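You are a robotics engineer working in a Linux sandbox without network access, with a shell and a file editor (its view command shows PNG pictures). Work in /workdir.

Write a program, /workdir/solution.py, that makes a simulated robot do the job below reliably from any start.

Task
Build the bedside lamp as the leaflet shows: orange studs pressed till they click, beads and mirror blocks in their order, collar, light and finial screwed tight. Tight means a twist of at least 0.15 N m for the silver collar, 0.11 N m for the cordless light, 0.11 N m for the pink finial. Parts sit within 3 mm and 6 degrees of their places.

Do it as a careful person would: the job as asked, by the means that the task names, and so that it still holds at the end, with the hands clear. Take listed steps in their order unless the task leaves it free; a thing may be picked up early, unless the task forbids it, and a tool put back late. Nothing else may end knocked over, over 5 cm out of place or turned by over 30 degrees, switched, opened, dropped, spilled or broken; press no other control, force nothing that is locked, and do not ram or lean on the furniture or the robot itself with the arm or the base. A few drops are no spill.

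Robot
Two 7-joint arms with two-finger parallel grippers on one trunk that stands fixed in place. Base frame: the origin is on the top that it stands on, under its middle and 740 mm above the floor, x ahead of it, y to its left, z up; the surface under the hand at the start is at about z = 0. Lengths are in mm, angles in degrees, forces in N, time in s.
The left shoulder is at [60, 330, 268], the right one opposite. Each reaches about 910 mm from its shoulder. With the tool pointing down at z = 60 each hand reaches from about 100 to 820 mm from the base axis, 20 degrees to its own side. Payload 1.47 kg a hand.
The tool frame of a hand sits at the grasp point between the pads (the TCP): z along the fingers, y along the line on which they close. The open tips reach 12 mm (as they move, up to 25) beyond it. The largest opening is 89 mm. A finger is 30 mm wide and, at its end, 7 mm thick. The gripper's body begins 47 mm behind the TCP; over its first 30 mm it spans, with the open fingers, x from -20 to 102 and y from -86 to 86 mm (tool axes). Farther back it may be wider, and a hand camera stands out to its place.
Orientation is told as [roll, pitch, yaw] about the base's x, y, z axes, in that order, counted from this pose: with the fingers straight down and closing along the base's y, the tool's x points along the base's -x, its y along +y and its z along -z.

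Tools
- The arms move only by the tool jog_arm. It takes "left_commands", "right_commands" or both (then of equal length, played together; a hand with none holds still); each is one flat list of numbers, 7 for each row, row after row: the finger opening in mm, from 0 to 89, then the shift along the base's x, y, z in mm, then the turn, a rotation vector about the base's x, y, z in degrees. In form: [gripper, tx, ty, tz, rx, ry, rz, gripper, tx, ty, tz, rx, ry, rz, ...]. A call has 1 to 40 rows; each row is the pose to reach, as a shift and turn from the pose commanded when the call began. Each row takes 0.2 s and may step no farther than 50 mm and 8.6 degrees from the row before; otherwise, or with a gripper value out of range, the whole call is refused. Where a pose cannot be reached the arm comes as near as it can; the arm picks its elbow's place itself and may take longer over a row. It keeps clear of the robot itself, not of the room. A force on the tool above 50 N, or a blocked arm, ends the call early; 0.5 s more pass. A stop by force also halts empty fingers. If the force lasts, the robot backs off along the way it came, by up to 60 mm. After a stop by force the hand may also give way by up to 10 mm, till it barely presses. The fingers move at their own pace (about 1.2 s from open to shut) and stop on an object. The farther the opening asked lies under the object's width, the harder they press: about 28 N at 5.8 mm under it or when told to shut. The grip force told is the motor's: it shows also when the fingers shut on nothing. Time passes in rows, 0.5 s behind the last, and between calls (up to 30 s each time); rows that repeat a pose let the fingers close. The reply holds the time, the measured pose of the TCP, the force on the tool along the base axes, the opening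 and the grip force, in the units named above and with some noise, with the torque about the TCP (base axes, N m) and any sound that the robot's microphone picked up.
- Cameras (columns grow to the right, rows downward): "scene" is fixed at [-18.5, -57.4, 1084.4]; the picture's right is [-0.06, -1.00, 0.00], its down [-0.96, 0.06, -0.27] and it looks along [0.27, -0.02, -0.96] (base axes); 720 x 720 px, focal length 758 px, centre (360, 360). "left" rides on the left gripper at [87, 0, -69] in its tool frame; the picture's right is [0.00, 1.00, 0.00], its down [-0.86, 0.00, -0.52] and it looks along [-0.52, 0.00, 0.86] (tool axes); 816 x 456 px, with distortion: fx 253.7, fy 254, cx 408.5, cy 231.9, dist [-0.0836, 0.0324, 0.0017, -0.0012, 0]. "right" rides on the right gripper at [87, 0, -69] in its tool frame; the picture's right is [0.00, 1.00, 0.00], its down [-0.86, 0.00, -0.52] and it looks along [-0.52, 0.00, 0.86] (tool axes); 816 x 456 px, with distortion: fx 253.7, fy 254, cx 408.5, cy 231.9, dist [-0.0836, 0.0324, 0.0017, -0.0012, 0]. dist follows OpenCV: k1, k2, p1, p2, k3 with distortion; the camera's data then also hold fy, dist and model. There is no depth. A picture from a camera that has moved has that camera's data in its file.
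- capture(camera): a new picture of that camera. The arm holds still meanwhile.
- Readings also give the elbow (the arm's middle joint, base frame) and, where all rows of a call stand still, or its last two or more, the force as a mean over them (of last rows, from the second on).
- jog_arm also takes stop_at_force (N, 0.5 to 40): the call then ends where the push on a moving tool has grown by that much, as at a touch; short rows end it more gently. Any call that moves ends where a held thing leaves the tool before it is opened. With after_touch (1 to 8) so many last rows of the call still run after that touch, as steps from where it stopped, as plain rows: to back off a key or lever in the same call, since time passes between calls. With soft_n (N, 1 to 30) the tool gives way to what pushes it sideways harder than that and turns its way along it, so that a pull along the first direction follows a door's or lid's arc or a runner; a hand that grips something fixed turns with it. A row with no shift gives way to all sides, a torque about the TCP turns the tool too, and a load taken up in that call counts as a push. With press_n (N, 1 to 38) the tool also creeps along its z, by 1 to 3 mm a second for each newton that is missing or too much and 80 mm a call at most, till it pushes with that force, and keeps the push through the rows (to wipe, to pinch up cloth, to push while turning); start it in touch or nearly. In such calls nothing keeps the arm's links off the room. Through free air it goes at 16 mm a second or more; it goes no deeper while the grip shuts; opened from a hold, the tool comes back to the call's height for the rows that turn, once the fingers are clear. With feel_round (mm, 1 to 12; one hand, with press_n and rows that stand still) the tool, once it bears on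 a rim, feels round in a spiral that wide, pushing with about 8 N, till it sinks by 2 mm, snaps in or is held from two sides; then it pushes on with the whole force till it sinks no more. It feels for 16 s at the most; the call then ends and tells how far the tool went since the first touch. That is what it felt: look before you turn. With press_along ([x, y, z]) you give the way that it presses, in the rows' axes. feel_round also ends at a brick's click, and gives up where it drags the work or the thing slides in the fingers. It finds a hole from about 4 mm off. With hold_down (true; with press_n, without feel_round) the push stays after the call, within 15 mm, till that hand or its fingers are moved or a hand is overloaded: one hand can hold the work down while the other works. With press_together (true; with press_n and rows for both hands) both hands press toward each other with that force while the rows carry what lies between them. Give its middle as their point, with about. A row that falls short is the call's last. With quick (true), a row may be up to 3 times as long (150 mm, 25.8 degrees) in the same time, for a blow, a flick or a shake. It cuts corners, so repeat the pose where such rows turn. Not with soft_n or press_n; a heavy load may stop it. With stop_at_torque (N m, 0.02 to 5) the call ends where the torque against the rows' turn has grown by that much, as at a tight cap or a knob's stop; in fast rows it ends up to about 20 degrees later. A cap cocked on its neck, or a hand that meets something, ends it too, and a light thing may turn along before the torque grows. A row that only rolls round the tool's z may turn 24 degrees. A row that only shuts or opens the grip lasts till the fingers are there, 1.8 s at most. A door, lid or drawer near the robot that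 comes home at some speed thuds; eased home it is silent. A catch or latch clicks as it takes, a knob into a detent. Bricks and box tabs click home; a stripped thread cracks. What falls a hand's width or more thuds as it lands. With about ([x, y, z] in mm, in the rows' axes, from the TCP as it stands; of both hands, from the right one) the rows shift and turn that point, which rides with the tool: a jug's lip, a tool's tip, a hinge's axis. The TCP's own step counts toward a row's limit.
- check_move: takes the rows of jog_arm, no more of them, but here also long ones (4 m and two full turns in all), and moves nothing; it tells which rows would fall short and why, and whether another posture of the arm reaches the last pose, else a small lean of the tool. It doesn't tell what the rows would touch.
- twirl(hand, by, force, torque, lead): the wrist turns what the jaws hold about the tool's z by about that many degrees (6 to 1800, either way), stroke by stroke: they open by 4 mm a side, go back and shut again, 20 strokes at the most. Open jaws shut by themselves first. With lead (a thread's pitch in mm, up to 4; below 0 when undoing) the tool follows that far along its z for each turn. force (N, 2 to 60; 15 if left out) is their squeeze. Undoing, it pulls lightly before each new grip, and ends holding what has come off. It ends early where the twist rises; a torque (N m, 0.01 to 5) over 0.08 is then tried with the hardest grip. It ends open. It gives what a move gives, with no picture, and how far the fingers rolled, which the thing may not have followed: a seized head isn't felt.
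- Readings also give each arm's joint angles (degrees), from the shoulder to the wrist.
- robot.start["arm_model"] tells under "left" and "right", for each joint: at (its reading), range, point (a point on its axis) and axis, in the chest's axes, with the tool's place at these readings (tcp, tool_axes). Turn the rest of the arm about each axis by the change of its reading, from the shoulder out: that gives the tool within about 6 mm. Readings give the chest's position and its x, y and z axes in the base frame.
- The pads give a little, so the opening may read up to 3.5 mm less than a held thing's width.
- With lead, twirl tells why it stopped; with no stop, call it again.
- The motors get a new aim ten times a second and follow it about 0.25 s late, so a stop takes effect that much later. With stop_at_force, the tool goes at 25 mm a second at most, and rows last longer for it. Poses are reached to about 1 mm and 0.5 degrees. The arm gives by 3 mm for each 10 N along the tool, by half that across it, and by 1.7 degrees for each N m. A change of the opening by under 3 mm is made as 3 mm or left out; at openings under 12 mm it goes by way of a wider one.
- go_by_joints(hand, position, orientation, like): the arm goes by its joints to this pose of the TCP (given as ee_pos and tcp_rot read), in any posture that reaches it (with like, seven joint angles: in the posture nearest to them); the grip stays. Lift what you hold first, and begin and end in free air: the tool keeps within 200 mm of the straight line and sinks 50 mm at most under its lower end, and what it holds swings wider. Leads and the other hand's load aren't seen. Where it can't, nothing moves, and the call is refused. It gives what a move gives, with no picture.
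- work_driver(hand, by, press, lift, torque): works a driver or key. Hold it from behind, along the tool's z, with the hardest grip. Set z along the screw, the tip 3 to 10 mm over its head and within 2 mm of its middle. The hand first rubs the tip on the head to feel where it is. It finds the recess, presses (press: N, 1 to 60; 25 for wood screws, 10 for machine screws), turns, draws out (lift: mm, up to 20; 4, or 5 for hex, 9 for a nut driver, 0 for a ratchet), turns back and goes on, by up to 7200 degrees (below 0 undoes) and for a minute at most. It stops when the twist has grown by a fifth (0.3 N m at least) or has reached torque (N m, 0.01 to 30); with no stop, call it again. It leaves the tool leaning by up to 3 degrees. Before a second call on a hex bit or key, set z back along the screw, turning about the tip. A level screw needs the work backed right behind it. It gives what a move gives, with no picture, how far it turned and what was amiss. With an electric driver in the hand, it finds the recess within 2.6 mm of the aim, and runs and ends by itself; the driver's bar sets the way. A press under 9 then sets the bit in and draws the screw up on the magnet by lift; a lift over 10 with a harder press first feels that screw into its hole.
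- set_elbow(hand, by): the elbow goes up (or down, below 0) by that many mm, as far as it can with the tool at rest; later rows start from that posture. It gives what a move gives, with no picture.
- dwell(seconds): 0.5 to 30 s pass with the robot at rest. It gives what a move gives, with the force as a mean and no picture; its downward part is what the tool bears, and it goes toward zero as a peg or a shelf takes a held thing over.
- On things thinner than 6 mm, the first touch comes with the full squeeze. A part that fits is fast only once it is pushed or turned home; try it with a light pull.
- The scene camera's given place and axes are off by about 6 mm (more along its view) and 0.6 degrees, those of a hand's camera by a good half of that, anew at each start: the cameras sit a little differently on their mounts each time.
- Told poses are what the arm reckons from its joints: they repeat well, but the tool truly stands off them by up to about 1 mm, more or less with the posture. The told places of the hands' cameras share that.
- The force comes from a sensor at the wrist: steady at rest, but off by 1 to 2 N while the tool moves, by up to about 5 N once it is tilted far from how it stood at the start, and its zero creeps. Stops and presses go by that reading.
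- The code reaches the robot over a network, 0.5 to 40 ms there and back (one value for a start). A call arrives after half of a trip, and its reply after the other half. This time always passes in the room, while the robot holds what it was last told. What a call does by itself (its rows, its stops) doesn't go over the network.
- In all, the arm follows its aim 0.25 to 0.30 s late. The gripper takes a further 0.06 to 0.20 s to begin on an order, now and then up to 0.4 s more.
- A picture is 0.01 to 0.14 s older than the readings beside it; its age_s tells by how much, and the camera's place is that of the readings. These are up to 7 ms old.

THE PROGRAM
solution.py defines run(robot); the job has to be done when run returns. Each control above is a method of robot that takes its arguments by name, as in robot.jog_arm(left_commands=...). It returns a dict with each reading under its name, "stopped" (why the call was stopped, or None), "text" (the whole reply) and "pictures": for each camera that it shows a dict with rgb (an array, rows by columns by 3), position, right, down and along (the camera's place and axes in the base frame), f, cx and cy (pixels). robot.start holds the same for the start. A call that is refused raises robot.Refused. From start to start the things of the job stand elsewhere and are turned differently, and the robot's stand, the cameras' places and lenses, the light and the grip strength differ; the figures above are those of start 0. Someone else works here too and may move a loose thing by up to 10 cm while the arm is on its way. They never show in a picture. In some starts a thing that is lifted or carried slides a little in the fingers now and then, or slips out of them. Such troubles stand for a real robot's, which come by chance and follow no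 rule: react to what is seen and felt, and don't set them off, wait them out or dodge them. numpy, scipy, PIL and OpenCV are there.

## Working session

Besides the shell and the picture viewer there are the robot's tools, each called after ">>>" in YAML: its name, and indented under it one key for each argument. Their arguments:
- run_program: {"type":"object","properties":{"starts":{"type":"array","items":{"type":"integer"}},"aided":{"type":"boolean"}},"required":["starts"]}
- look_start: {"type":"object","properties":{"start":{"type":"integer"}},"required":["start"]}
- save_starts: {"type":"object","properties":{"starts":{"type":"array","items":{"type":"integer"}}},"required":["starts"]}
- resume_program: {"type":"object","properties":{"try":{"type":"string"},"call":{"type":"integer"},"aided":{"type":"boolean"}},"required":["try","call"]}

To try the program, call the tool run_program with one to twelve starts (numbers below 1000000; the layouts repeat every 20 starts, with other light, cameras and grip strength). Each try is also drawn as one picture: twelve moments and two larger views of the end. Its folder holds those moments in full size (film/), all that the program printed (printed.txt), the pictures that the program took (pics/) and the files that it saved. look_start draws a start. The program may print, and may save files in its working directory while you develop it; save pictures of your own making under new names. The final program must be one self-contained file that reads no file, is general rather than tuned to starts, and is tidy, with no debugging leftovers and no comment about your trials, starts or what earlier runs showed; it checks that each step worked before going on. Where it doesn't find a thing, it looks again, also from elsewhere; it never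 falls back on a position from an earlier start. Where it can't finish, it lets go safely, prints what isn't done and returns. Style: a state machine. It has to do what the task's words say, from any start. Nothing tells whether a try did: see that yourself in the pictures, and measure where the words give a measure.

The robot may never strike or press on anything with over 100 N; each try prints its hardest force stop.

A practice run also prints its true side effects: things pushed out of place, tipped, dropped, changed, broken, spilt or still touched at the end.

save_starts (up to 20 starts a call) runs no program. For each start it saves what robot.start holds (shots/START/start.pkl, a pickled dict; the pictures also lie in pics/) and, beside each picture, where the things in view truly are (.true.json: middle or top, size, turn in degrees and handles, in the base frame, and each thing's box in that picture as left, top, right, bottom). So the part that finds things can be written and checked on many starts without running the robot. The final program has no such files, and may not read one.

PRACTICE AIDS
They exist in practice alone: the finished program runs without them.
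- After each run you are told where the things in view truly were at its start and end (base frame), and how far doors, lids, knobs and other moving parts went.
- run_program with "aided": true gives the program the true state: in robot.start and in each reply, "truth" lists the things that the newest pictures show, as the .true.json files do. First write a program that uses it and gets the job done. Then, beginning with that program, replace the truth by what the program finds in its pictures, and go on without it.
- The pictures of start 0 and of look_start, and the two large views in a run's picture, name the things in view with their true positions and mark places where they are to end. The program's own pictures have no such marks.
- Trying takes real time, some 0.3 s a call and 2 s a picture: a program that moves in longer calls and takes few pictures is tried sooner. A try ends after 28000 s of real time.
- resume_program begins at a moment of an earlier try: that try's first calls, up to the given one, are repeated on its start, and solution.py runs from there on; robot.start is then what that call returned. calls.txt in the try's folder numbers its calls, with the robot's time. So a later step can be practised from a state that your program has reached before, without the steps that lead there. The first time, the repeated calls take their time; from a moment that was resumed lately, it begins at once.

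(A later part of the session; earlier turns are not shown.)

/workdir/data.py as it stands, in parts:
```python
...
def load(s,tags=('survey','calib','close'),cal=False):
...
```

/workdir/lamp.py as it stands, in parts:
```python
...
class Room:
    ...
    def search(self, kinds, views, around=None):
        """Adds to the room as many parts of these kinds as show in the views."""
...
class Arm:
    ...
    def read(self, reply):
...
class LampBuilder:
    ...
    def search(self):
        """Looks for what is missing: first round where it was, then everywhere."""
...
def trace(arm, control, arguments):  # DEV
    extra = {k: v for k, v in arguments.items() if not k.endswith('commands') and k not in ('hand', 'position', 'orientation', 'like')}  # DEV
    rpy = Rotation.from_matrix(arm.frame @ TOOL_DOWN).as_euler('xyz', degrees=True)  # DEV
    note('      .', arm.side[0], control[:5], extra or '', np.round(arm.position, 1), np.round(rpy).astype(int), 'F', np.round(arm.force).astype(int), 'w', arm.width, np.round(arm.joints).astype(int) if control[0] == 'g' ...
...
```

```bash
cd /workdir && grep -h "^TRIAL" runs/024_start10[014]/trace.txt | sed -E 's/ +/ /g; s/\[ /[/g; s/ \]/]/g; s/TRIAL //' | sort | cut -c1-210
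```

```text
A BAD off [2.4 0.1] true [5. 3.] end [1.6 0.9] 23s hubgap [5. 3.] tilt 0 3 moved [0. 0.] 0.0 dn18.3 F18.4(21s,1.8)
A OK off [-0.1 1.] true [0. 1.] end [-0.5 0.9] 7s hubgap [0. 0.] tilt 0 0 moved [0. 0.] 0.0 dn18.0 F-1.0(4s,2.1)
A OK off [-0.1 3.6] true [1. 3.] end [-0.9 1.7] 10s hubgap [-1. 0.] tilt 0 0 moved [0. 0.] 0.0 dn18.4 F-0.5(7s,3.9)
A OK off [-0.1 3.6] true [1. 4.] end [-0.1 0.6] 15s hubgap [0. 1.] tilt 0 0 moved [0. 0.] 0.0 dn19.1 F11.8(7s,4.1) dn11.8 F-0.2(4s,0.6)
A OK off [-0.7 -1.3] true [0. -1.] end [-0.2 0.5] 8s hubgap [0. -1.] tilt 0 0 moved [0. 0.] 0.0 dn11.6 F-0.5(5s,0.6)
A OK off [-0.7 0.1] true [-2. 0.] end [1.6 -0.] 8s hubgap [0. -1.] tilt 0 0 moved [0. 0.] 0.0 dn11.0 F-0.9(4s,1.1)
A OK off [-0.9 -1.7] true [0. -1.] end [-0.7 -0.5] 6s hubgap [0. 0.] tilt 0 0 moved [0. 0.] 0.0 dn10.8 F-1.2(3s,0.0)
A OK off [-1. -0.7] true [0. -1.] end [-0.3 -0.7] 4s hubgap [1. -1.] tilt 0 1 moved [0. 0.] 0.0 dn0.2
A OK off [-1. 2.4] true [0. 3.] end [0.6 -0.3] 12s hubgap [0. 0.] tilt 0 0 moved [0. 0.] 0.0 dn19.3 F12.2(5s,3.3) dn12.2 F0.2(4s,1.5)
A OK off [-1.2 -0.3] true [-2. 0.] end [0.7 1.] 8s hubgap [0. 0.] tilt 0 0 moved [0. 1.] 0.0 dn18.4 F11.2(4s,1.2) dn-0.5
A OK off [-1.2 0.5] true [-2. 0.] end [1.2 0.4] 8s hubgap [0. 0.] tilt 0 1 moved [0. 0.] 0.0 dn17.8 F10.2(4s,2.6) dn0.7
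A OK off [-1.2 0.8] true [-2. -2.] end [0.4 0.1] 24s hubgap [-1. 0.] tilt 0 0 moved [0. 0.] 1.0 dn12.1 F-0.3(21s,1.0)
A OK off [-1.3 1.] true [-3. 0.] end [1.6 0.1] 7s hubgap [0. 0.] tilt 0 0 moved [0. 0.] 0.0 dn18.4 F-0.7(5s,2.3)
A OK off [-1.3 2.8] true [-1. 3.] end [-0.5 1.4] 7s hubgap [-1. 0.] tilt 0 0 moved [0. 1.] 0.0 dn18.4 F-0.5(5s,3.2)
A OK off [-1.5 -1.8] true [-1. 0.] end [-1.2 -5.9] 8s hubgap [0. -1.] tilt 0 0 moved [0. 0.] 0.0 dn18.5 F-0.5(6s,3.6)
A OK off [-1.6 2.5] true [-3. 1.] end [1.3 0.6] 28s hubgap [-1. 0.] tilt 0 1 moved [0. -1.] 1.0 dn18.1 F11.0(4s,2.9) dn11.1 F-0.8(21s,0.1)
A OK off [-2.2 -0.4] true [-1. -1.] end [-0.4 0.2] 8s hubgap [1. -1.] tilt 0 0 moved [0. 0.] 0.0 dn11.9 F-0.3(4s,1.6)
A OK off [-2.3 0.8] true [-2. 2.] end [-0.4 0.6] 28s hubgap [-1. 0.] tilt 0 1 moved [0. 0.] 1.0 dn19.3 F12.1(4s,2.0) dn11.8 F0.0(21s,0.2)
A OK off [-2.7 2.1] true [-2. 2.] end [-0.6 0.5] 7s hubgap [0. -1.] tilt 0 0 moved [0. 0.] 0.0 dn18.5 F-0.4(5s,2.5)
A OK off [-3. -1.2] true [-2. -2.] end [-0.7 1.1] 8s hubgap [0. 0.] tilt 0 1 moved [0. 0.] 0.0 dn18.5 F11.4(3s,1.5) dn-0.5
A OK off [-3.3 -0.3] true [-3. 0.] end [0.4 -1.] 32s hubgap [-1. 0.] tilt 0 0 moved [1. -1.] 0.0 dn18.7 F11.5(6s,4.4) dn11.5 F-0.2(23s,0.6)
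A OK off [-3.6 -0.7] true [-2. 0.] end [-0.7 0.1] 7s hubgap [0. 0.] tilt 0 0 moved [0. 0.] 0.0 dn18.9 F0.1(5s,2.0)
A OK off [-3.6 0.7] true [-3. 0.] end [-0.9 -0.2] 9s hubgap [0. -1.] tilt 0 1 moved [0. 0.] 0.0 dn18.7 F11.6(4s,2.6) dn-0.1
A OK off [0.2 -0.8] true [1. -2.] end [-0.4 -1.] 31s hubgap [-1. 0.] tilt 0 1 moved [1. -1.] 0.0 dn18.5 F11.2(5s,3.3) dn10.8 F-0.2(22s,1.3)
A OK off [0.2 -1.2] true [1. -2.] end [-1.1 1.2] 8s hubgap [0. 0.] tilt 0 1 moved [0. 0.] 0.0 dn18.7 F-0.1(6s,2.9)
A OK off [0.4 2.4] true [1. 2.] end [-0.2 -0.1] 14s hubgap [-1. 0.] tilt 0 0 moved [0. 0.] 0.0 dn18.2 F11.0(6s,3.6) dn11.0 F-0.9(4s,1.0)
A OK off [0.7 -2.6] true [0. -3.] end [0.2 -0.2] 8s hubgap [0. -1.] tilt 0 0 moved [0. 0.] 0.0 dn18.5 F-0.5(6s,2.1)
A OK off [1.1 -2.6] true [2. -2.] end [0.2 -0.5] 8s hubgap [1. 0.] tilt 0 0 moved [0. 0.] 0.0 dn19.1 F0.1(6s,3.2)
A OK off [1.2 3.3] true [1. 3.] end [0.7 -0.4] 9s hubgap [0. 0.] tilt 0 1 moved [0. 0.] 0.0 dn18.5 F11.3(5s,3.4) dn-0.1
A OK off [1.3 -0.6] true [1. 0.] end [-0.6 0.] 9s hubgap [0. 0.] tilt 0 0 moved [0. 0.] 0.0 dn17.9 F10.7(4s,2.2) dn0.2
A OK off [1.3 -1.6] true [1. -2.] end [-0.3 0.7] 10s hubgap [-1. 0.] tilt 0 0 moved [0. 0.] 0.0 dn20.0 F12.7(5s,3.2) dn1.0
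A OK off [1.3 -2.5] true [1. -2.] end [0.8 -0.8] 8s hubgap [0. -1.] tilt 0 0 moved [0. 0.] 0.0 dn18.9 F-0.2(6s,2.2)
A OK off [1.4 -0.8] true [2. 0.] end [-0.2 -1.1] 11s hubgap [0. 0.] tilt 0 1 moved [0. 0.] 0.0 dn18.8 F11.3(7s,3.9) dn0.3
A OK off [1.5 -1.1] true [3. -1.] end [-0.8 1.1] 11s hubgap [0. 0.] tilt 0 1 moved [0. 0.] 0.0 dn18.5 F-0.4(9s,3.7)
A OK off [1.5 -1.6] true [2. -1.] end [0.2 0.1] 8s hubgap [0. 0.] tilt 0 0 moved [0. 0.] 0.0 dn18.3 F0.2(6s,1.7)
A OK off [1.5 2.6] true [3. 2.] end [-0.7 -0.6] 12s hubgap [0. -1.] tilt 0 2 moved [0. 0.] 0.0 dn18.4 F10.6(8s,5.2) dn0.1
A OK off [1.6 -1.7] true [3. -2.] end [-1. -0.] 9s hubgap [0. 0.] tilt 0 1 moved [0. 0.] 0.0 dn18.8 F11.0(5s,2.9) dn-0.0
A OK off [1.7 1.5] true [2. 1.] end [-0.2 0.3] 10s hubgap [0. 0.] tilt 0 0 moved [0. 0.] 0.0 dn18.8 F-0.2(8s,2.9)
A OK off [1.8 -0.3] true [2. 0.] end [-0.8 0.1] 13s hubgap [0. 0.] tilt 0 0 moved [0. 0.] 0.0 dn18.9 F11.7(7s,4.4) dn11.7 F-0.2(3s,0.7)
A OK off [2.1 1.5] true [3. 2.] end [0.1 -0.] 31s hubgap [-1. -1.] tilt 0 0 moved [2. 1.] 1.0 dn18.7 F11.5(6s,4.1) dn11.5 F-0.1(21s,0.4)
A OK off [2.6 2.3] true [3. 2.] end [-0.6 -0.2] 13s hubgap [0. 0.] tilt 0 1 moved [0. 0.] 0.0 dn18.8 F12.3(8s,4.9) dn0.2
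A OK off [3.5 0.5] true [4. 1.] end [-0.5 0.8] 12s hubgap [0. 0.] tilt 0 0 moved [0. 0.] 0.0 dn18.8 F11.6(8s,4.7) dn0.2
A OK off [3.6 -1.5] true [4. -1.] end [-0.4 -0.4] 10s hubgap [-1. 0.] tilt 0 0 moved [0. 0.] 0.0 dn18.8 F-0.0(8s,3.9)
A OK off [3.9 -0.7] true [3. -2.] end [0.5 1.2] 8s hubgap [0. 0.] tilt 0 1 moved [0. 0.] 0.0 dn18.2 F-1.0(6s,2.6)
A OK off [3.9 0.6] true [3. 1.] end [2.4 0.1] 8s hubgap [-1. -2.] tilt 0 4 moved [0. 0.] 0.0 dn19.7 F0.7(6s,3.3)
B BAD off [0.2 -1.7] true [0. -6.] end [-0.2 -0.2] 23s hubgap [0. -3.] tilt 0 6 moved [0. 0.] 0.0 dn18.5 F18.6(21s,1.5)
B OK off [-0. -2.] true [0. -2.] end [0.1 -0.4] 9s hubgap [-1. 0.] tilt 0 0 moved [0. 0.] 0.0 dn11.4 F-0.5(6s,1.0)
B OK off [-0.1 2.] true [-1. 2.] end [1.1 0.5] 7s hubgap [0. 0.] tilt 0 0 moved [0. 0.] 0.0 dn18.3 F-0.8(5s,1.9)
B OK off [-0.2 1.6] true [-1. 1.] end [1. 1.4] 16s hubgap [0. 1.] tilt 0 1 moved [0. 0.] 0.0 dn11.1 F-0.8(14s,0.4)
B OK off [-0.3 -3.4] true [0. -3.] end [-0.4 -1.] 10s hubgap [0. 0.] tilt 0 0 moved [0. 0.] 0.0 dn18.6 F11.6(3s,0.8) dn11.6 F-0.4(3s,1.0)
B OK off [-0.5 -2.3] true [0. -3.] end [-1.3 0.4] 8s hubgap [0. 0.] tilt 0 1 moved [0. 0.] 0.0 dn18.2 F-0.6(6s,2.7)
B OK off [-0.5 -2.8] true [0. -2.] end [-0.8 -0.1] 9s hubgap [0. 1.] tilt 0 0 moved [0. 0.] 0.0 dn19.1 F12.1(5s,3.1) dn0.0
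B OK off [-0.6 -0.6] true [-1. -1.] end [-0.7 -0.3] 4s hubgap [-1. -1.] tilt 0 1 moved [0. 0.] 0.0 dn-0.5
B OK off [-0.7 2.2] true [-2. 2.] end [2.2 1.] 30s hubgap [0. 0.] tilt 0 0 moved [0. 0.] 0.0 dn18.1 F11.2(4s,2.7) dn11.2 F-0.3(22s,0.5)
B OK off [-0.9 -0.8] true [0. 0.] end [-0.2 -0.8] 4s hubgap [0. 0.] tilt 0 1 moved [0. 0.] 0.0 dn0.2
B OK off [-0.9 -2.5] true [-1. -2.] end [-0.7 0.4] 7s hubgap [-1. 1.] tilt 0 1 moved [0. 0.] 0.0 dn11.4 F-0.2(4s,0.9)
B OK off [-0.9 0.2] true [-2. 0.] end [-0.4 -0.] 24s hubgap [0. 0.] tilt 0 0 moved [0. 0.] 0.0 dn10.9 F-0.6(21s,0.2)
B OK off [-1.1 -2.6] true [-2. -4.] end [0.3 1.4] 30s hubgap [0. 0.] tilt 0 0 moved [0. 0.] 0.0 dn18.1 F11.0(6s,3.0) dn11.3 F-0.9(21s,0.3)
B OK off [-1.2 -0.4] true [0. -1.] end [-1. -0.1] 4s hubgap [0. -1.] tilt 0 1 moved [0. 0.] 0.0 dn-0.2
B OK off [-1.2 -1.] true [0. -1.] end [-0.5 -1.1] 4s hubgap [1. -1.] tilt 0 1 moved [0. 0.] 0.0 dn0.3
B OK off [-1.2 -2.] true [-3. -3.] end [1.9 0.4] 9s hubgap [0. 0.] tilt 0 1 moved [0. 0.] 0.0 dn17.9 F-0.6(7s,2.9)
B OK off [-1.3 3.7] true [-1. 3.] end [-0.8 1.3] 8s hubgap [-1. 0.] tilt 0 1 moved [0. 0.] 0.0 dn18.2 F-0.5(6s,3.4)
B OK off [-1.6 -3.] true [-2. -2.] end [-0.9 -0.9] 6s hubgap [-1. 0.] tilt 0 0 moved [0. 0.] 0.0 dn17.3 F-1.2(4s,1.6)
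B OK off [-1.8 -3.2] true [-1. -3.] end [-0.7 0.2] 7s hubgap [0. 0.] tilt 0 0 moved [0. 0.] 0.0 dn18.8 F-0.4(5s,1.8)
B OK off [-2. 0.8] true [-1. 0.] end [-1.3 1.] 6s hubgap [-1. 0.] tilt 0 1 moved [0. 0.] 0.0 dn11.7 F-0.5(2s,0.4)
B OK off [-2.1 -0.2] true [-1. -1.] end [-1.8 -0.8] 24s hubgap [-1. -1.] tilt 0 1 moved [0. 0.] 0.0 dn11.7 F-0.2(21s,0.3)
B OK off [-2.1 -3.5] true [-1. -4.] end [-0.9 -0.4] 8s hubgap [0. -1.] tilt 0 1 moved [0. 0.] 0.0 dn18.7 F11.7(3s,1.4) dn0.0
B OK off [-2.1 0.5] true [-2. 1.] end [0. -0.5] 8s hubgap [-1. 0.] tilt 0 1 moved [0. 0.] 0.0 dn18.6 F11.7(4s,2.1) dn-0.2
B OK off [-2.1 0.] true [-3. 0.] end [0.5 0.3] 26s hubgap [-1. 0.] tilt 0 0 moved [0. 0.] 0.0 dn20.2 F13.0(2s,0.5) dn13.0 F0.7(21s,0.3)
B OK off [-2.9 -0.3] true [-2. 0.] end [-1.4 0.3] 6s hubgap [-1. 0.] tilt 0 0 moved [0. 0.] 0.0 dn17.7 F-1.2(4s,1.1)
B OK off [-3.1 -1.6] true [-3. -1.] end [-0.7 -0.8] 7s hubgap [-1. 0.] tilt 0 0 moved [0. 0.] 0.0 dn17.8 F-1.3(5s,2.1)
B OK off [-4.3 0.4] true [-3. 1.] end [-1.3 -0.4] 13s hubgap [0. 0.] tilt 0 0 moved [0. 0.] 0.0 dn14.3 F-0.1(11s,0.9)
B OK off [0.2 -3.6] true [2. -4.] end [-1.7 0.8] 8s hubgap [-1. 0.] tilt 0 0 moved [1. 0.] 0.0 dn18.6 F-0.5(6s,3.5)
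B OK off [0.6 -0.1] true [2. -1.] end [-0. 0.8] 6s hubgap [1. 0.] tilt 0 0 moved [0. 0.] 0.0 dn18.0 F-0.4(3s,0.8)
B OK off [0.6 3.8] true [1. 4.] end [0.6 0.6] 10s hubgap [1. 0.] tilt 0 0 moved [0. 0.] 0.0 dn19.2 F0.1(8s,4.1)
B OK off [0.7 3.2] true [2. 3.] end [-0.9 0.3] 13s hubgap [0. 0.] tilt 0 1 moved [0. 0.] 0.0 dn18.6 F-0.1(11s,4.9)
B OK off [0.9 -1.4] true [2. -1.] end [-0.1 -0.6] 15s hubgap [1. 0.] tilt 0 0 moved [0. 0.] 0.0 dn11.6 F-0.3(11s,0.5)
B OK off [0.9 -2.1] true [1. -1.] end [-0.7 -0.3] 11s hubgap [-1. 0.] tilt 0 0 moved [0. 0.] 0.0 dn19.1 F11.8(4s,3.5) dn11.8 F-0.3(4s,0.7)
B OK off [1.4 -1.] true [1. 0.] end [-1.2 -0.7] 30s hubgap [0. 0.] tilt 0 0 moved [0. 1.] 0.0 dn18.7 F11.7(4s,2.8) dn11.7 F-0.7(22s,0.6)
B OK off [1.4 -2.9] true [2. -4.] end [-0.1 0.6] 12s hubgap [0. 0.] tilt 0 0 moved [0. 0.] 0.0 dn18.4 F11.5(5s,3.2) dn11.5 F-0.4(3s,0.1)
B OK off [1.5 -3.] true [1. -2.] end [0.6 -0.5] 7s hubgap [1. 0.] tilt 0 0 moved [0. 0.] 0.0 dn18.8 F-0.2(5s,1.9)
B OK off [1.5 0.2] true [-1. -2.] end [1.1 0.2] 4s hubgap [-1. -2.] tilt 0 4 moved [0. 0.] 0.0 dn1.0
B OK off [1.6 0.6] true [2. 1.] end [-0.7 -0.] 10s hubgap [0. 1.] tilt 0 1 moved [0. 0.] 0.0 dn19.1 F12.0(5s,4.0) dn0.2
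B OK off [1.8 -1.5] true [2. -3.] end [-1. 0.7] 8s hubgap [-1. 0.] tilt 0 1 moved [0. 0.] 0.0 dn18.5 F-0.3(6s,4.2)
B OK off [2.3 -2.5] true [2. -3.] end [0.3 -0.2] 9s hubgap [0. 0.] tilt 0 1 moved [0. 0.] 0.0 dn17.7 F10.4(5s,3.3) dn0.2
B OK off [2.5 2.9] true [2. 2.] end [1. 0.5] 31s hubgap [-1. -1.] tilt 0 0 moved [0. 0.] 0.0 dn18.3 F11.2(7s,3.8) dn10.5 F-0.8(21s,0.1)
B OK off [2.9 -0.7] true [7. 0.] end [9.9 -1.] 13s hubgap [13. -1.] tilt 0 2 moved [0. 0.] 0.0 dn18.2 F-0.3(11s,5.2)
B OK off [3. 1.7] true [4. 2.] end [-0.6 -0.] 16s hubgap [-1. -1.] tilt 0 2 moved [0. 0.] 0.0 dn18.4 F10.9(12s,5.7) dn0.6
B OK off [3.8 -0.9] true [9. -3.] end [8.4 -4.2] 11s hubgap [12. -5.] tilt 0 3 moved [0. 0.] 0.0 dn18.5 F11.1(6s,4.8) dn-0.0
B OK off [4.4 -0.1] true [5. 0.] end [-1.1 -0.1] 15s hubgap [0. -1.] tilt 0 0 moved [0. 1.] 0.0 dn19.1 F0.0(12s,5.2)
C BAD off [-2.4 0.6] true [-2. 1.] end [-1.2 0.5] 30s hubgap [-1. 1.] tilt 0 0 moved [0. 0.] 0.0 p18 p11 dn11.0 F11.0(21s,0.8)
C BAD off [0.3 -2.1] true [4. -2.] end [3.6 -4.8] 65s hubgap [8. -4.] tilt 0 3 moved [0. 0.] 0.0 p18 p18 p19 p18 p18 p18 p18 p18 p18 p18 p18 p19 p18 p18 p18 p19 p18 p18 p18
C BAD off [0.9 2.2] true [2. 2.] end [5.1 -0.2] 66s hubgap [6. 0.] tilt 0 5 moved [0. 0.] 0.0 p19 p18 p18 p18 p19 p19 p18 p18 p18 p18 p19 p18 p19 p19 p19 p18 p18 p18 p18
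C BAD off [1.4 -0.6] true [1. -1.] end [1.2 0.4] 36s hubgap [1. 0.] tilt 0 0 moved [0. 0.] 0.0 p19 p19 p18 p11 dn11.3 F11.4(20s,0.8)
C BAD off [1.6 0.6] true [3. 0.] end [-1.3 -0.1] 70s hubgap [-1. -1.] tilt 0 1 moved [0. 0.] 0.0 p19 p19 p19 p19 p18 p18 p19 p19 p19 p19 p19 p19 p19 p12 dn11.6 F11.7(20s,1.1)
C BAD off [1.8 -1.1] true [3. 0.] end [-1. -1.4] 37s hubgap [0. -1.] tilt 0 1 moved [0. 0.] 0.0 p19 p19 p19 p19 p12 dn12.2 F9.6(18s,1.1)
C BAD off [3. 0.5] true [2. 5.] end [5.5 -1.7] 66s hubgap [4. 3.] tilt 0 2 moved [0. 0.] 0.0 p18 p18 p18 p18 p18 p18 p18 p18 p18 p18 p18 p18 p19 p18 p19 p19 p18 p19 p18
C BAD off [3.2 -0.2] true [5. 0.] end [-0.5 -0.5] 38s hubgap [1. 0.] tilt 0 1 moved [0. 0.] 0.0 p18 p18 p18 p18 p11 dn11.3 F9.6(19s,1.1)
C OK off [-0.4 2.3] true [-1. 3.] end [0.4 -0.1] 43s hubgap [-1. -1.] tilt 0 0 moved [0. 0.] 0.0 p20 p20 p20 p20 p20 p20 p13 dn13.3 F1.1(18s,1.5)
C OK off [-0.4 2.7] true [-2. 2.] end [0.9 0.9] 28s hubgap [0. 0.] tilt 0 1 moved [0. 0.] 0.0 p18 p18 p18 p18 p18 p18 p0 dn0.5
C OK off [-0.5 1.9] true [1. 2.] end [-1.1 0.4] 30s hubgap [0. 0.] tilt 0 0 moved [0. 0.] 0.0 p19 p19 p19 p19 p19 p12 dn11.8 F-0.1(8s,0.7)
C OK off [-0.7 1.8] true [1. 2.] end [-0.9 0.3] 24s hubgap [0. 0.] tilt 0 1 moved [0. 0.] 0.0 p19 p19 p19 p18 p19 p0 dn0.0
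C OK off [-0.9 -0.8] true [0. -1.] end [-0.8 0.2] 7s hubgap [0. 0.] tilt 0 1 moved [0. 0.] 0.0 p0 dn0.0
C OK off [-0.9 1.2] true [-1. 2.] end [0.1 -0.5] 27s hubgap [0. 0.] tilt 0 1 moved [0. 0.] 0.0 p19 p19 p19 p19 p19 p19 p-0 dn0.0
C OK off [-1. 0.6] true [-3. 1.] end [1.8 -0.5] 21s hubgap [0. 0.] tilt 0 1 moved [0. 0.] 0.0 p18 p11 dn11.0 F-1.0(12s,0.8)
C OK off [-1.3 2.4] true [-1. 3.] end [-0.5 -1.] 65s hubgap [-1. -1.] tilt 0 1 moved [0. 0.] 0.0 p18 p18 p18 p18 p18 p18 p17 p18 p18 p18 p18 p18 p18 p18 p18 p18 p0 dn0.3
C OK off [-1.5 -1.9] true [-1. -2.] end [-0.3 0.1] 14s hubgap [0. 0.] tilt 0 1 moved [0. 0.] 0.0 p18 p18 p0 dn0.3
C OK off [-1.6 1.1] true [0. 1.] end [-0.2 -0.9] 27s hubgap [1. -1.] tilt 0 0 moved [0. 0.] 0.0 p19 p19 p19 p19 p19 p19 p1 dn-0.3
C OK off [-1.6 3.] true [0. 2.] end [-1.1 -0.4] 61s hubgap [0. -1.] tilt 0 2 moved [0. 0.] 0.0 p19 p19 p19 p19 p18 p19 p19 p19 p19 p19 p19 p19 p19 p19 p19 p19 p0 dn0.3
C OK off [-1.7 -2.] true [-2. -3.] end [-0.3 -0.3] 13s hubgap [0. -1.] tilt 0 1 moved [0. 0.] 0.0 p19 p19 p0 dn0.0
C OK off [-1.9 1.6] true [-1. 2.] end [-0.9 0.2] 28s hubgap [0. 0.] tilt 0 1 moved [0. 0.] 0.0 p17 p18 p18 p18 p18 p18 p-0 dn-0.1
C OK off [-1.9 1.7] true [-1. 1.] end [-0.8 1.3] 34s hubgap [0. 0.] tilt 0 0 moved [0. 0.] 0.0 p18 p19 p19 p19 p19 p11 dn11.4 F-0.3(11s,1.0)
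C OK off [-2.2 -1.3] true [-2. 0.] end [-0.5 -0.8] 13s hubgap [0. 0.] tilt 0 0 moved [0. 0.] 0.0 p12 dn11.8 F-0.0(7s,1.3)
C OK off [-2.2 -1.4] true [-1. -2.] end [-1.9 -1.] 7s hubgap [-1. -1.] tilt 0 1 moved [0. 0.] 0.0 p12 dn0.4
C OK off [-2.5 -0.7] true [-2. 0.] end [-0.4 0.] 8s hubgap [0. 0.] tilt 0 0 moved [0. 0.] 0.0 p12 dn12.0 F-0.1(3s,0.1)
C OK off [-2.6 2.1] true [-1. 2.] end [-1. 0.5] 64s hubgap [0. 0.] tilt 0 0 moved [0. 0.] 0.0 p19 p19 p19 p19 p19 p19 p19 p19 p19 p19 p19 p19 p19 p19 p19 p19 p12 dn11.7 F-0.2(4s,0.7)
C OK off [-2.7 0.4] true [-3. -1.] end [0.6 1.7] 12s hubgap [0. -1.] tilt 0 1 moved [0. 0.] 0.0 p18 p11 dn11.1 F-0.6(3s,0.5)
C OK off [-3. -1.8] true [-2. -1.] end [-0.3 -0.7] 25s hubgap [0. 0.] tilt 0 0 moved [0. 0.] 0.0 p19 p12 dn12.1 F0.9(16s,0.8)
C OK off [-3.4 0.2] true [-3. 0.] end [-1.4 0.4] 12s hubgap [-1. -1.] tilt 0 1 moved [0. 0.] 0.0 p18 p11 dn11.3 F-0.6(3s,0.6)
C OK off [-3.5 0.1] true [-3. 0.] end [-1.4 -0.1] 10s hubgap [-1. 0.] tilt 0 2 moved [0. 0.] 0.0 p19 p0 dn0.1
C OK off [0.1 -2.4] true [1. -3.] end [-1.2 -0.7] 17s hubgap [-1. -1.] tilt 0 2 moved [0. 0.] 0.0 p19 p19 p19 p11 dn0.1
C OK off [0.2 1.8] true [-1. 3.] end [1.4 0.2] 26s hubgap [0. 1.] tilt 0 0 moved [0. 0.] 0.0 p20 p19 p20 p20 p20 p20 p1 dn0.7
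C OK off [0.3 -1.1] true [2. 0.] end [-1.7 -0.7] 20s hubgap [0. 0.] tilt 0 1 moved [0. 0.] 0.0 p19 p19 p19 p18 p0 dn0.4
C OK off [0.3 3.6] true [1. 4.] end [0.2 -0.6] 75s hubgap [1. 0.] tilt 0 0 moved [0. 1.] 0.0 p19 p19 p19 p19 p19 p18 p19 p19 p19 p19 p19 p19 p19 p19 p19 p19 p12 dn11.8 F0.0(14s,0.8)
C OK off [0.4 -3.6] true [0. -4.] end [0.1 0.4] 41s hubgap [0. 0.] tilt 0 0 moved [0. 0.] 0.0 p19 p19 p19 p18 p18 p19 p18 p18 p18 p18 p-0 dn-0.4
C OK off [0.9 1.] true [2. 1.] end [-0.6 -0.5] 24s hubgap [0. -1.] tilt 0 2 moved [0. 0.] 0.0 p19 p18 p18 p18 p18 p0 dn0.0
C OK off [0.9 2.2] true [2. 3.] end [-0.6 -0.7] 58s hubgap [0. 0.] tilt 0 1 moved [0. 0.] 0.0 p19 p19 p19 p19 p19 p18 p19 p19 p19 p19 p19 p19 p19 p19 p18 p0 dn0.3
C OK off [0.9 2.7] true [1. 2.] end [-1.4 -0.7] 75s hubgap [0. -1.] tilt 0 1 moved [-1. 0.] 0.0 p18 p18 p18 p18 p18 p17 p18 p18 p18 p18 p18 p18 p18 p18 p11 dn11.4 F-0.2(22s,1.2)
C OK off [1. 0.9] true [1. 1.] end [-0.2 -1.5] 24s hubgap [-1. -1.] tilt 0 0 moved [0. 0.] 0.0 p19 p19 p19 p19 p19 p-0 dn-0.3
C OK off [1.2 2.7] true [-3. 4.] end [1.9 0.] 27s hubgap [-2. 1.] tilt 0 3 moved [0. 0.] 0.0 p19 p19 p19 p19 p19 p19 p12 dn0.7
C OK off [1.8 0.7] true [3. 0.] end [-0.9 0.3] 20s hubgap [0. -1.] tilt 0 2 moved [0. 0.] 0.0 p19 p18 p18 p18 p0 dn0.0
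C OK off [1.8 2.2] true [2. 2.] end [0.1 -0.4] 38s hubgap [-1. -1.] tilt 0 0 moved [1. 0.] 0.0 p19 p19 p19 p19 p19 p12 dn11.6 F-0.2(16s,1.3)
C OK off [2.4 0.1] true [3. 0.] end [0.2 0.1] 26s hubgap [0. 0.] tilt 0 0 moved [0. 0.] 0.0 p18 p18 p18 p18 p11 dn11.3 F-0.9(7s,0.4)
C OK off [2.8 1.2] true [1. 1.] end [1.9 -0.1] 24s hubgap [0. 0.] tilt 0 1 moved [0. 0.] 0.0 p18 p18 p18 p18 p18 p-0 dn0.7
C OK off [3. 0.9] true [3. 0.] end [0.7 1.2] 20s hubgap [1. 0.] tilt 0 1 moved [0. 0.] 0.0 p19 p18 p18 p18 p0 dn0.3
```

```bash
cd /workdir && show(){ a=$(grep -n "^STATE carry $2 " runs/$1/trace.txt | head -1 | cut -d: -f1); b=$(grep -n "^STATE choose $(($2+1)) " runs/$1/trace.txt | head -1 | cut -d: -f1); echo "== $1"; grep "   grip" <(sed -n "1,${a}p" runs/$1/trace.txt) | tail -1; sed -n "${a},${b}p" runs/$1/trace.txt | sed -E 's/ +/ /g; s/the force on the tool changed by as much.*//' | cut -c1-200; }; show 024_start131 10; show 024_start133 8; show 024_start137 8; grep -c "^TRIAL A" runs/024_start10[014]/trace.txt; grep -h "^TRIAL" runs/024_start10[014]/trace.txt | cut -c1-11 | sort | uniq -c
```

```text
== 024_start131
   grip [ 0.   0.  20.1] [ 0.  0. -1.] opening 45.5 cost 1.1
STATE carry 10 sb 0 t 2654 836
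 . l go_by [313.4 32.6 233.5] [ 0 0 112] F [0 0 0] w 30.4 [ 48 -15 1 132 0 63 -18] 
 in hand #104 black bead score 0.28 -> 0.47 seen [-0.4 -0.6] true [ 0.6 -0.7 0.9] tilt (0, 0)
 lamp #104 lamp base [313.9 34. 10. ] tilt 0 yaw -2 score 0.40 [-0. 1.3 -0. ] 1 err [-0.1 2. 0.5] true tilt 0 yaw 88.0 [10.0, 177.0]
 . l jog_a {'stop_at_force': 8} [315.3 35. 210.6] [ 0 0 112] F [0 0 0] w 30.4 
STATE slide_on 10 sb 0 t 2670 840
 . l jog_a {'stop_at_force': 4} [315.6 34.4 202.9] [ 0 0 112] F [0 0 1] w 30.4 row 8 (left hand): 
 . l jog_a {'press_n': 8, 'feel_round': 4, 'press_along': [0, 0, -1]} [314.8 32.3 181.2] [ 0 0 112] F [1 1 5] w 30.4 row 5 (left hand): it sank and bears again, or is held from two sides; the commande
 . l jog_a [315.1 32.4 182.1] [ 0 0 112] F [ 0 -1 0] w 30.4 
 left 1.0 lowest 0.0
STATE let_go 10 sb 0 t 2759 848
 . l jog_a [315.1 32.4 182.1] [ 0 0 112] F [0 0 0] w 45.6 
STATE check 10 sb 0 t 2765 849
 . l jog_a [315.3 33. 232.4] [ 0 0 112] F [0 0 0] w 45.6 
 lamp #105 lamp base [313.7 34. 10. ] tilt 0 yaw -2 score 0.40 [-0.2 -0. 0. ] 1 err [-0.3 2. 0.5] true tilt 0 yaw 88.0 [10.0, 177.0]
 check #105 black bead [313.7 34. 152. ] tilt 0 yaw -3 score 0.52 high -3.0 askew -0.3 err [-1.3 1. -2.5] true tilt 0 yaw 45.0 [155.0, 168.0]
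STATE choose 11 sb 0 t 2770 850
== 024_start133
   grip [ 0.   0.  20.1] [ 0.  0. -1.] opening 45.5 cost 1.5
STATE carry 8 sb 0 t 2213 749
 . r go_by [314.7 89.5 232.9] [ 0 0 -106] F [0 0 0] w 32.9 [ 55 4 4 112 0 65 -15] 
 in hand #95 blue bead score 0.57 -> 0.49 seen [-0.7 -0. ] true [-1.1 -0.3 0.3] tilt (0, 0)
 lamp #95 lamp base [314.9 90.3 10. ] tilt 0 yaw 28 score 0.58 [-0.2 -0.3 0. ] 1 err [-0.1 0.3 0.5] true tilt 0 yaw 119.0 [10.0, 177.0]
 . r jog_a {'stop_at_force': 8} [315.4 90.9 211.3] [ 0 0 -106] F [1 0 0] w 32.9 
STATE slide_on 8 sb 0 t 2227 754
 . r jog_a {'stop_at_force': 4} [315.6 91. 190.5] [ 0 0 -106] F [0 0 0] w 32.9 row 14 (right hand): 
 . r jog_a {'press_n': 8, 'feel_round': 4, 'press_along': [0, 0, -1]} [315.6 90.8 138.6] [ 0 0 -106] F [0 0 1] w 32.9 row 5 (right hand): it sank and bears again, or is held from two sides; the comman
 left -1.5 lowest 0.0
STATE let_go 8 sb 0 t 2368 774
 . r jog_a [315.6 90.7 138.5] [ 0 0 -106] F [0 0 0] w 45.6 
STATE check 8 sb 0 t 2373 775
 . r jog_a [315.1 90.6 232.3] [ 0 0 -106] F [0 0 0] w 45.6 
 lamp #96 lamp base [314.8 90.4 10. ] tilt 0 yaw 28 score 0.54 [-0. 0.1 0. ] 1 err [-0.2 0.4 0.5] true tilt 0 yaw 119.0 [10.0, 177.0]
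 check #96 blue bead [314.8 90.4 112.1] tilt 0 yaw 28 score 0.45 high -1.9 askew 0.2 err [-0.2 -0.6 -1.4] true tilt 0 yaw -67.0 [114.0, 127.0]
STATE choose 9 sb 0 t 2378 776
== 024_start137
   grip [ 0.   0.  20.1] [ 0.  0. -1.] opening 45.5 cost 1.0
STATE carry 8 sb 0 t 2275 734
 . l go_by [436.3 49.7 234. ] [ 0 0 144] F [ 0 0 -1] w 32.0 [ 44 0 -8 116 0 64 1] 
 in hand #90 blue bead score 0.63 -> 0.65 seen [-0.4 -0. ] true [ 0.3 -0.6 0.2] tilt (0, 0)
 lamp #90 lamp base [437.1 50.4 10. ] tilt 0 yaw 19 score 0.45 [-0.3 0.6 0. ] 1 err [-0.9 0.4 0.5] true tilt 0 yaw 109.0 [10.0, 177.0]
 . l jog_a {'stop_at_force': 8} [438.4 50.5 212.9] [ 0 0 145] F [ 0 0 -1] w 32.0 
STATE slide_on 8 sb 0 t 2290 739
 . l jog_a {'stop_at_force': 4} [438. 50.3 191.3] [ 0 0 145] F [ 0 0 -1] w 31.7 row 14 (left hand): 
 . l jog_a {'press_n': 8, 'feel_round': 4, 'press_along': [0, 0, -1]} [438.1 49.2 141. ] [ 0 1 144] F [ 2 0 -1] w 30.4 row 5 (left hand): it sank and bears again, or is held from two sides; the comman
 left -0.3 lowest 0.0
STATE let_go 8 sb 0 t 2377 752
 . l jog_a [436.6 48.7 141. ] [ 0 1 144] F [ 0 0 -1] w 45.5 
STATE check 8 sb 0 t 2382 753
 . l jog_a [437.1 48.8 232.5] [ 0 1 144] F [ 0 0 -1] w 45.5 
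 lamp #91 lamp base [437.4 50.1 10. ] tilt 0 yaw 19 score 0.46 [ 0.2 -0.2 0. ] 1 err [-0.6 0.1 0.5] true tilt 0 yaw 109.0 [10.0, 177.0]
 check #91 blue bead [437.4 50.1 114.5] tilt 0 yaw 19 score 0.54 high 0.5 askew 0.0 err [0.4 0.1 1. ] true tilt 0 yaw -58.0 [114.0, 127.0]
STATE choose 9 sb 0 t 2387 755
runs/024_start100/trace.txt:18
runs/024_start101/trace.txt:13
runs/024_start104/trace.txt:14
      1 TRIAL A BAD
     44 TRIAL A OK 
      1 TRIAL B BAD
     44 TRIAL B OK 
      8 TRIAL C BAD
     37 TRIAL C OK 
```

```bash
cd /workdir && cat > dev/spin.py <<'E'
import sys, pickle, glob, re, numpy as np, collections
def entries(run):
    f=open(f'{run}/views.pks','rb')
    while True:
        try: yield pickle.load(f)
        except EOFError: return
rows=collections.defaultdict(list)
for run in sorted(sum([glob.glob('runs/'+a+'*') for a in sys.argv[1:]],[])):
    yaw=[]; last={}
    for e in entries(run):
        T=e['truth']; base=[t for t in T if 'base' in t['name']]
        if base: B=base[0]
        for t in T:
            if 'block' in t['name'] and np.hypot(*(np.array(t['centre'][:2])-B['centre'][:2]))<5:
                for z in (59,100,141):
                    if abs(t['centre'][2]-z)<2: last[z]=round((t['yaw']-B['yaw']+45)%90-45)
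        yaw.append(dict(last))
    if not last: continue
    L=open(run+'/trace.txt').read().splitlines(); pic=0
    for i,l in enumerate(L):
        m=re.search(r' #(\d+) ',l); pic=int(m[1]) if m else pic
        m=re.match(r'STATE (slide_on|start_thread) (\d+) sb \d+ t \d+ (\d+)',l)
        if m and 6<=int(m[2])<=11:
            j=i+1
            while not L[j].startswith('STATE'): j+=1
            k=j
            while k<len(L) and not L[k].startswith('STATE choose'): k+=1
            p2=max([int(x) for y in L[i:k] for x in re.findall(r' #(\d+) ',y)]+[pic])
            seq=''.join('F' if 'feel_round' in x else 'd' if 'stop_at_force' in x else '' for x in L[i:j]); dt=int(L[j].split()[-1])-int(m[3])
            ch=max([abs((yaw[p2][z]-yaw[pic][z]+45)%90-45) for z in yaw[pic]]+[0])
            rows[(int(m[2]),'feel ends' if seq.endswith('F') else 'plain ends')].append((ch,dt))
for k in sorted(rows): print(k,len(rows[k]),' '.join('%d(%ds)'%r if r[0]>1 else str(r[0]) for r in sorted(rows[k])))
E
python3 dev/spin.py 020 021 024_start13; echo; python3 dev/spin.py 018 019
```

```text
(6, 'plain ends') 21 0 0 0 0 0 0 0 0 0 0 0 0 0 0 0 0 0 0 0 0 0
(7, 'feel ends') 10 0 0 0 0 0 0 0 0 1 1
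(7, 'plain ends') 11 0 0 0 0 0 0 0 0 0 0 0
(8, 'feel ends') 10 0 0 0 0 0 1 1 1 5(13s) 9(20s)
(8, 'plain ends') 11 0 0 0 0 0 0 0 0 0 0 0
(9, 'feel ends') 14 0 0 0 0 0 0 0 0 0 0 1 1 1 1
(9, 'plain ends') 7 0 0 0 0 0 0 0
(10, 'feel ends') 14 0 0 0 0 0 0 0 0 0 1 1 1 1 44(8s)
(10, 'plain ends') 7 0 0 0 0 0 0 0
(11, 'feel ends') 8 0 0 0 1 1 1 1 1
(11, 'plain ends') 13 0 0 0 0 0 0 0 1 1 1 1 1 1

(6, 'feel ends') 18 0 0 0 0 0 0 0 0 0 0 0 1 1 1 1 1 2(10s) 36(8s)
(6, 'plain ends') 6 0 0 0 0 1 1
(7, 'feel ends') 13 0 0 0 0 0 0 0 0 1 1 1 1 1
(7, 'plain ends') 11 0 0 0 0 0 0 0 0 0 0 0
(8, 'feel ends') 15 0 0 0 0 0 0 0 0 0 0 0 0 1 1 1
(8, 'plain ends') 9 0 0 0 0 0 0 0 0 0
(9, 'feel ends') 18 0 0 0 0 0 0 0 0 0 0 0 0 0 0 0 0 0 0
(9, 'plain ends') 5 0 0 0 0 0
(10, 'feel ends') 10 0 0 0 0 0 0 0 1 1 1
(10, 'plain ends') 13 0 0 0 0 0 0 0 0 0 0 0 0 0
(11, 'feel ends') 8 0 0 0 1 1 1 1 1
(11, 'plain ends') 16 0 0 0 0 0 0 0 0 0 0 0 1 1 1 1 1
```

```bash
cd /workdir && cat > /tmp/q.py <<'E'
import sys, pickle, numpy as np
def entries(run):
    f=open(f'runs/{run}/views.pks','rb')
    while True:
        try: yield pickle.load(f)
        except EOFError: return
for run in ('024_start131','018_start45'):
    last={}; out=[]
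    for n,e in enumerate(entries(run)):
        for t in e['truth']:
            key=t.get('id',None)
            if n==0 and not out: out.append(str(list(t.keys())))
        cur=[(t['name'],tuple(t['centre']),t['yaw']) for t in e['truth'] if t['centre'][2]<35]
        for nm,c,y in cur:
            old=last.setdefault(nm,[])
            if not any(np.hypot(c[0]-o[0],c[1]-o[1])<3 for o in old):
                old.append(c)
                if n>17: out.append(f"#{n}({e['built']},{e['tag']}) {nm} {c}")
    print(run,'; '.join(out))
E
python3 /tmp/q.py; a=$(grep -n "^STATE carry 6 " runs/018_start45/trace.txt | head -1 | cut -d: -f1); sed -n "${a},$((a+22))p" runs/018_start45/trace.txt | sed -E 's/ +/ /g; s/the force on the tool changed by as much.*//' | cut -c1-190; cat dev/stackonly.py; grep -h "feel_round" runs/02[014]*/trace.txt | sed -E 's/.*row [0-9]+ \((left|right) hand\): //; s/;.*//' | cut -c1-90 | sort | uniq -c | sort -rn | head
```

```text
024_start131 ['name', 'centre', 'size', 'yaw', 'tilt', 'foot_top_z']; #38(2,look_from) orange gem stud (424.0, -244.0, 19.0); #68(6,look_from) pink bead (447.0, 154.0, 17.0); #84(8,look_from) blue bead (445.0, 213.0, 17.0); #89(8,check) cordless light (436.0, -94.0, 29.0); #100(10,look_from) black bead (447.0, 302.0, 17.0); #126(13,look_from) pink finial (450.0, 238.0, 21.0)
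018_start45 ['name', 'centre', 'size', 'yaw', 'tilt', 'foot_top_z']; #46(3,look_from) orange gem stud (451.0, 142.0, 19.0); #48(3,pick) orange gem stud (410.0, 195.0, 19.0); #72(5,look_from) mirror block (385.0, 208.0, 24.0); #83(6,look_from) pink bead (384.0, 209.0, 17.0)
STATE carry 6 sb 0 t 2055 665
 . l go_by [321.3 41.7 234.6] [ 0 0 104] F [1 0 0] w 31.2 [ 48 -16 -1 132 0 63 -28] 
 in hand #87 pink bead score 0.68 -> 0.64 seen [0. 0.] true [ 0.7 -0.4 0.1] tilt (0, 0)
 lamp #87 lamp base [322.6 42.1 10. ] tilt 0 yaw 4 score 0.46 [ 0.7 0.2 -0. ] err [0.6 0.1 0.5] true tilt 0 yaw -175.0 [10.0, 177.0]
 . l jog_a {'stop_at_force': 8} [322.6 42.8 211.6] [ 0 0 104] F [1 0 0] w 31.2 
STATE slide_on 6 sb 0 t 2067 669
 . l jog_a {'stop_at_force': 4} [323.4 42.4 203.2] [ 0 0 104] F [0 0 0] w 30.8 row 6 (left hand): 
 . l jog_a {'press_n': 8, 'feel_round': 4} [322.3 42.3 130.4] [ -1 1 104] F [0 1 1] w 30.4 row 5 (left hand): it sank and bears again, or is held from two sides; the commanded pose is now th
 left 30.4 lowest 32.0
STATE let_go 6 sb 0 t 2101 677
 . l jog_a [322.3 42.3 130.4] [ -1 1 104] F [0 0 0] w 45.6 
STATE check 6 sb 0 t 2110 678
 . l jog_a [322. 42.7 232.3] [ -1 1 104] F [0 0 0] w 45.6 
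 lamp #88 lamp base [322.7 42.7 10. ] tilt 0 yaw 4 score 0.46 [0.1 0.6 0. ] err [0.7 0.7 0.5] true tilt 0 yaw -175.0 [10.0, 177.0]
 check #88 pink bead [322.7 42.7 75.3] tilt 0 yaw 4 score 0.39 high 2.3 askew -0.1 err [0.7 0.7 1.8] true tilt 0 yaw -57.0 [73.0, 86.0]
STATE choose 7 sb 0 t 2116 680
STATE examine 7 sb 0 t 2116 680
 . l go_by [468.2 47.5 232.2] [ 0 0 140] F [0 0 0] w 45.6 [ 38 5 -4 110 0 65 -6] 
 . l jog_a [469.8 46.7 154. ] [ 0 0 140] F [1 1 0] w 88.8 
 . l jog_a [469.9 46.9 232. ] [ 0 0 140] F [1 0 0] w 88.8 
 . l go_by [507.4 113.9 236. ] [ 0 -20 -120] F [0 0 0] w 88.8 [ 21 8 -4 107 21 71 69] 
 . l jog_a [486.1 76.5 117.8] [ 0 -20 -120] F [0 0 0] w 88.8 
 examine #90 mirror block [468.8 47.4 10. ] tilt 0 yaw 77 score 0.48 [(0, 152), (0, 152), (0, 151), (16, 65), (26, 52)] err [-0.2 0.4 -0. ] true tilt 0 yaw 77.0 [10.0, 38.0]
LEAFLET=LEAFLET[4:11]+LEAFLET[:4]+LEAFLET[11:]
LAMPS=[LAMPS[0]]*16
_choose=LampBuilder.choose
def choose(self):
    if len(self.room.built)>=4 or time.time()-T0>2000: return self.finish
    return _choose(self)
LampBuilder.choose=choose
    262 it sank and bears again, or is held from two sides
      1       . r jog_a {'press_n': 8, 'feel_round': 4, 'press_along': [0, 0, -1]} [438.7 128.1 12
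      1       . r jog_a {'press_n': 8, 'feel_round': 4, 'press_along': [0, 0, -1]} [434.1  58.7 11
      1       . r jog_a {'press_n': 8, 'feel_round': 4, 'press_along': [0, 0, -1]} [429.8  95.4 11
      1       . r jog_a {'press_n': 8, 'feel_round': 4, 'press_along': [0, 0, -1]} [419.   95.  12
      1       . r jog_a {'press_n': 8, 'feel_round': 4, 'press_along': [0, 0, -1]} [404.4 -25.1 12
      1       . r jog_a {'press_n': 8, 'feel_round': 4, 'press_along': [0, 0, -1]} [403.7 -25.7 12
      1       . r jog_a {'press_n': 8, 'feel_round': 4, 'press_along': [0, 0, -1]} [399.8 124.2 11
      1       . r jog_a {'press_n': 8, 'feel_round': 4, 'press_along': [0, 0, -1]} [399.5 129.6 18
      1       . r jog_a {'press_n': 8, 'feel_round': 4, 'press_along': [0, 0, -1]} [399.4 122.8 11
```

```bash
cd /workdir && cat data.py; grep -n "^STATE check\|check #" runs/024_start131/trace.txt | sed -n 9,24p | cut -c1-150
```

```text
import pickle,cv2,numpy as np,glob
import lamp; from lamp import *
BASE=LAMPS[0]
KINDS={"lamp base":BASE,'orange gem stud':STUD,'black bead':BLACK_BEAD,'pink bead':PINK_BEAD,'blue bead':BLUE_BEAD,'mirror block':BLOCK,'silver collar':COLLAR,'cordless light':LIGHT,'lamp shade':SHADE,'pink finial':FINIAL}
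RUNS={int(f.split('start')[1].split('/')[0]):f for f in sorted(glob.glob('/workdir/runs/01[34]*/views.pkl'))}
def load(s,tags=('survey','calib','close'),cal=False):
    mounts={'left':Mount(),'right':Mount()}; out=[]
    if cal:
        for k,e in pickle.load(open('/workdir/dev/mounts.pkl','rb'))[s].items(): mounts[k].error=e.copy()
    for v in pickle.load(open(RUNS.get(s,s),'rb')):
        if not v['tag'].startswith(tags): continue
        pic=dict(v['pic']); pic['rgb']=cv2.imdecode(pic['rgb'],1)
        w=View(pic,mounts[v['side']],Part(FINGERS,v['position'],v['frame']),v['width'])
        w.tag=v['tag']; w.truth=v['truth']; w.side=v['side']; w.raw=pic['rgb']; w.hand=(v['position'],v['frame']); out.append(w)
    return out,mounts
def truths(views):
    T=[]
    for v in views:
        for t in v.truth:
            if t['name'] in KINDS and not any(u['name']==t['name'] and (np.linalg.norm(np.subtract(u['centre'],t['centre']))<15 or t['name']=='cordless light') for u in T): T.append(t)
    return T
def part_of(t):
    k=KINDS[t['name']]; c=np.array(t['centre'],float); return Part(k,np.array([c[0],c[1],t['foot_top_z'][0]]),upright_frame(UP,t['yaw']))
def draw(view,parts,centre,radius,S=250):
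    u=view.project(np.array(centre,float)); r=radius*254/np.linalg.norm(view.position-centre); k=S/(2*r)
    im=cv2.warpAffine(view.raw[...,::-1],np.array([[k,0,S/2-k*u[0]],[0,k,S/2-k*u[1]]]),(S,S),flags=cv2.INTER_CUBIC)
    for p in parts:
        for px in view.outline(p)[1]: cv2.circle(im,tuple(np.round(((px-u)*k+S/2)*8).astype(int)),8,(0,255,0),-1,cv2.LINE_AA,3)
    return im
def sheet(ims,n,f='/workdir/pics/m.png'):
    ims=list(ims)
    while len(ims)%n: ims.append(ims[0]*0)
    cv2.imwrite(f,np.vstack([np.hstack(ims[i:i+n]) for i in range(0,len(ims),n)]))
def agreement(p,vs): return rate(p,vs).score
BYNAME={k.name:k for k in KINDS.values()}
def entries(run):
    f=open('/workdir/runs/%s/views.pks'%run,'rb'); out=[]
    while True:
        try: out.append(pickle.load(f))
        except EOFError: return out
def mount_of(e): return Mount(e['pic'],e['position'],e['frame'])
def view_of(e,mount=None):
    if mount is None: mount=mount_of(e); mount.place,mount.axes,mount.error=[a.copy() for a in e['mount']]
    pic=dict(e['pic']); pic['rgb']=cv2.imdecode(pic['rgb'],1)
    w=View(pic,mount,Part(FINGERS,e['position'],e['frame']),e['width'])
    w.raw=pic['rgb']; w.truth=e['truth']; w.e=e; return w
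def posed(t): return Part(BYNAME[t[0]],t[1].copy(),t[2].copy())
248:STATE check 3 sb 0 t 1330 389
251:    check #51 orange stud [348.6  -5.9  32.4] tilt 0 yaw -2 score 0.26 high 0.4 askew 0.1 err [-0.4 -0.9  0.4] true tilt 0 yaw -143.0 [32.0, 50.0]
284:STATE check 4 sb 0 t 1447 435
287:    check #57 black bead [314.2  33.   31.5] tilt 0 yaw -2 score 0.69 high -0.5 askew 0.1 err [-0.8 -0.  -1. ] true tilt 0 yaw -68.0 [32.0, 45.0]
323:STATE check 5 sb 0 t 1648 500
331:    check #63 mirror block [313.7  32.7  45.8] tilt 0 yaw -1 score 0.49 high 0.8 askew 0.7 err [-0.3 -0.3  0.8] true tilt 0 yaw 88.0 [45.0, 73.0]
390:STATE check 6 sb 0 t 1927 604
395:    check #73 pink bead [313.6  32.6  72.7] tilt 0 yaw -2 score 0.54 high -0.3 askew -0.0 err [-1.4 -0.4 -0.8] true tilt 0 yaw -102.0 [73.0, 86.0]
428:STATE check 7 sb 0 t 2071 658
433:    check #79 mirror block [313.9  32.3  86.2] tilt 0 yaw -1 score 0.52 high 0.2 askew 0.0 err [-1.1 -0.7  0.2] true tilt 0 yaw -2.0 [86.0, 114.0]
489:STATE check 8 sb 0 t 2341 745
492:    check #89 blue bead [314.4  32.3 115.7] tilt 0 yaw -2 score 0.53 high 1.7 askew -0.1 err [0.4 0.3 2.2] true tilt 0 yaw -105.0 [114.0, 127.0]
521:STATE check 9 sb 0 t 2485 781
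524:    check #95 mirror block [314.   32.7 126.3] tilt 0 yaw -2 score 0.52 high -0.7 askew -0.7 err [-0.  -0.3 -0.7] true tilt 0 yaw 87.0 [127.0, 155
580:STATE check 10 sb 0 t 2765 849
583:    check #105 black bead [313.7  34.  152. ] tilt 0 yaw -3 score 0.52 high -3.0 askew -0.3 err [-1.3  1.  -2.5] true tilt 0 yaw 45.0 [155.0, 168.
```

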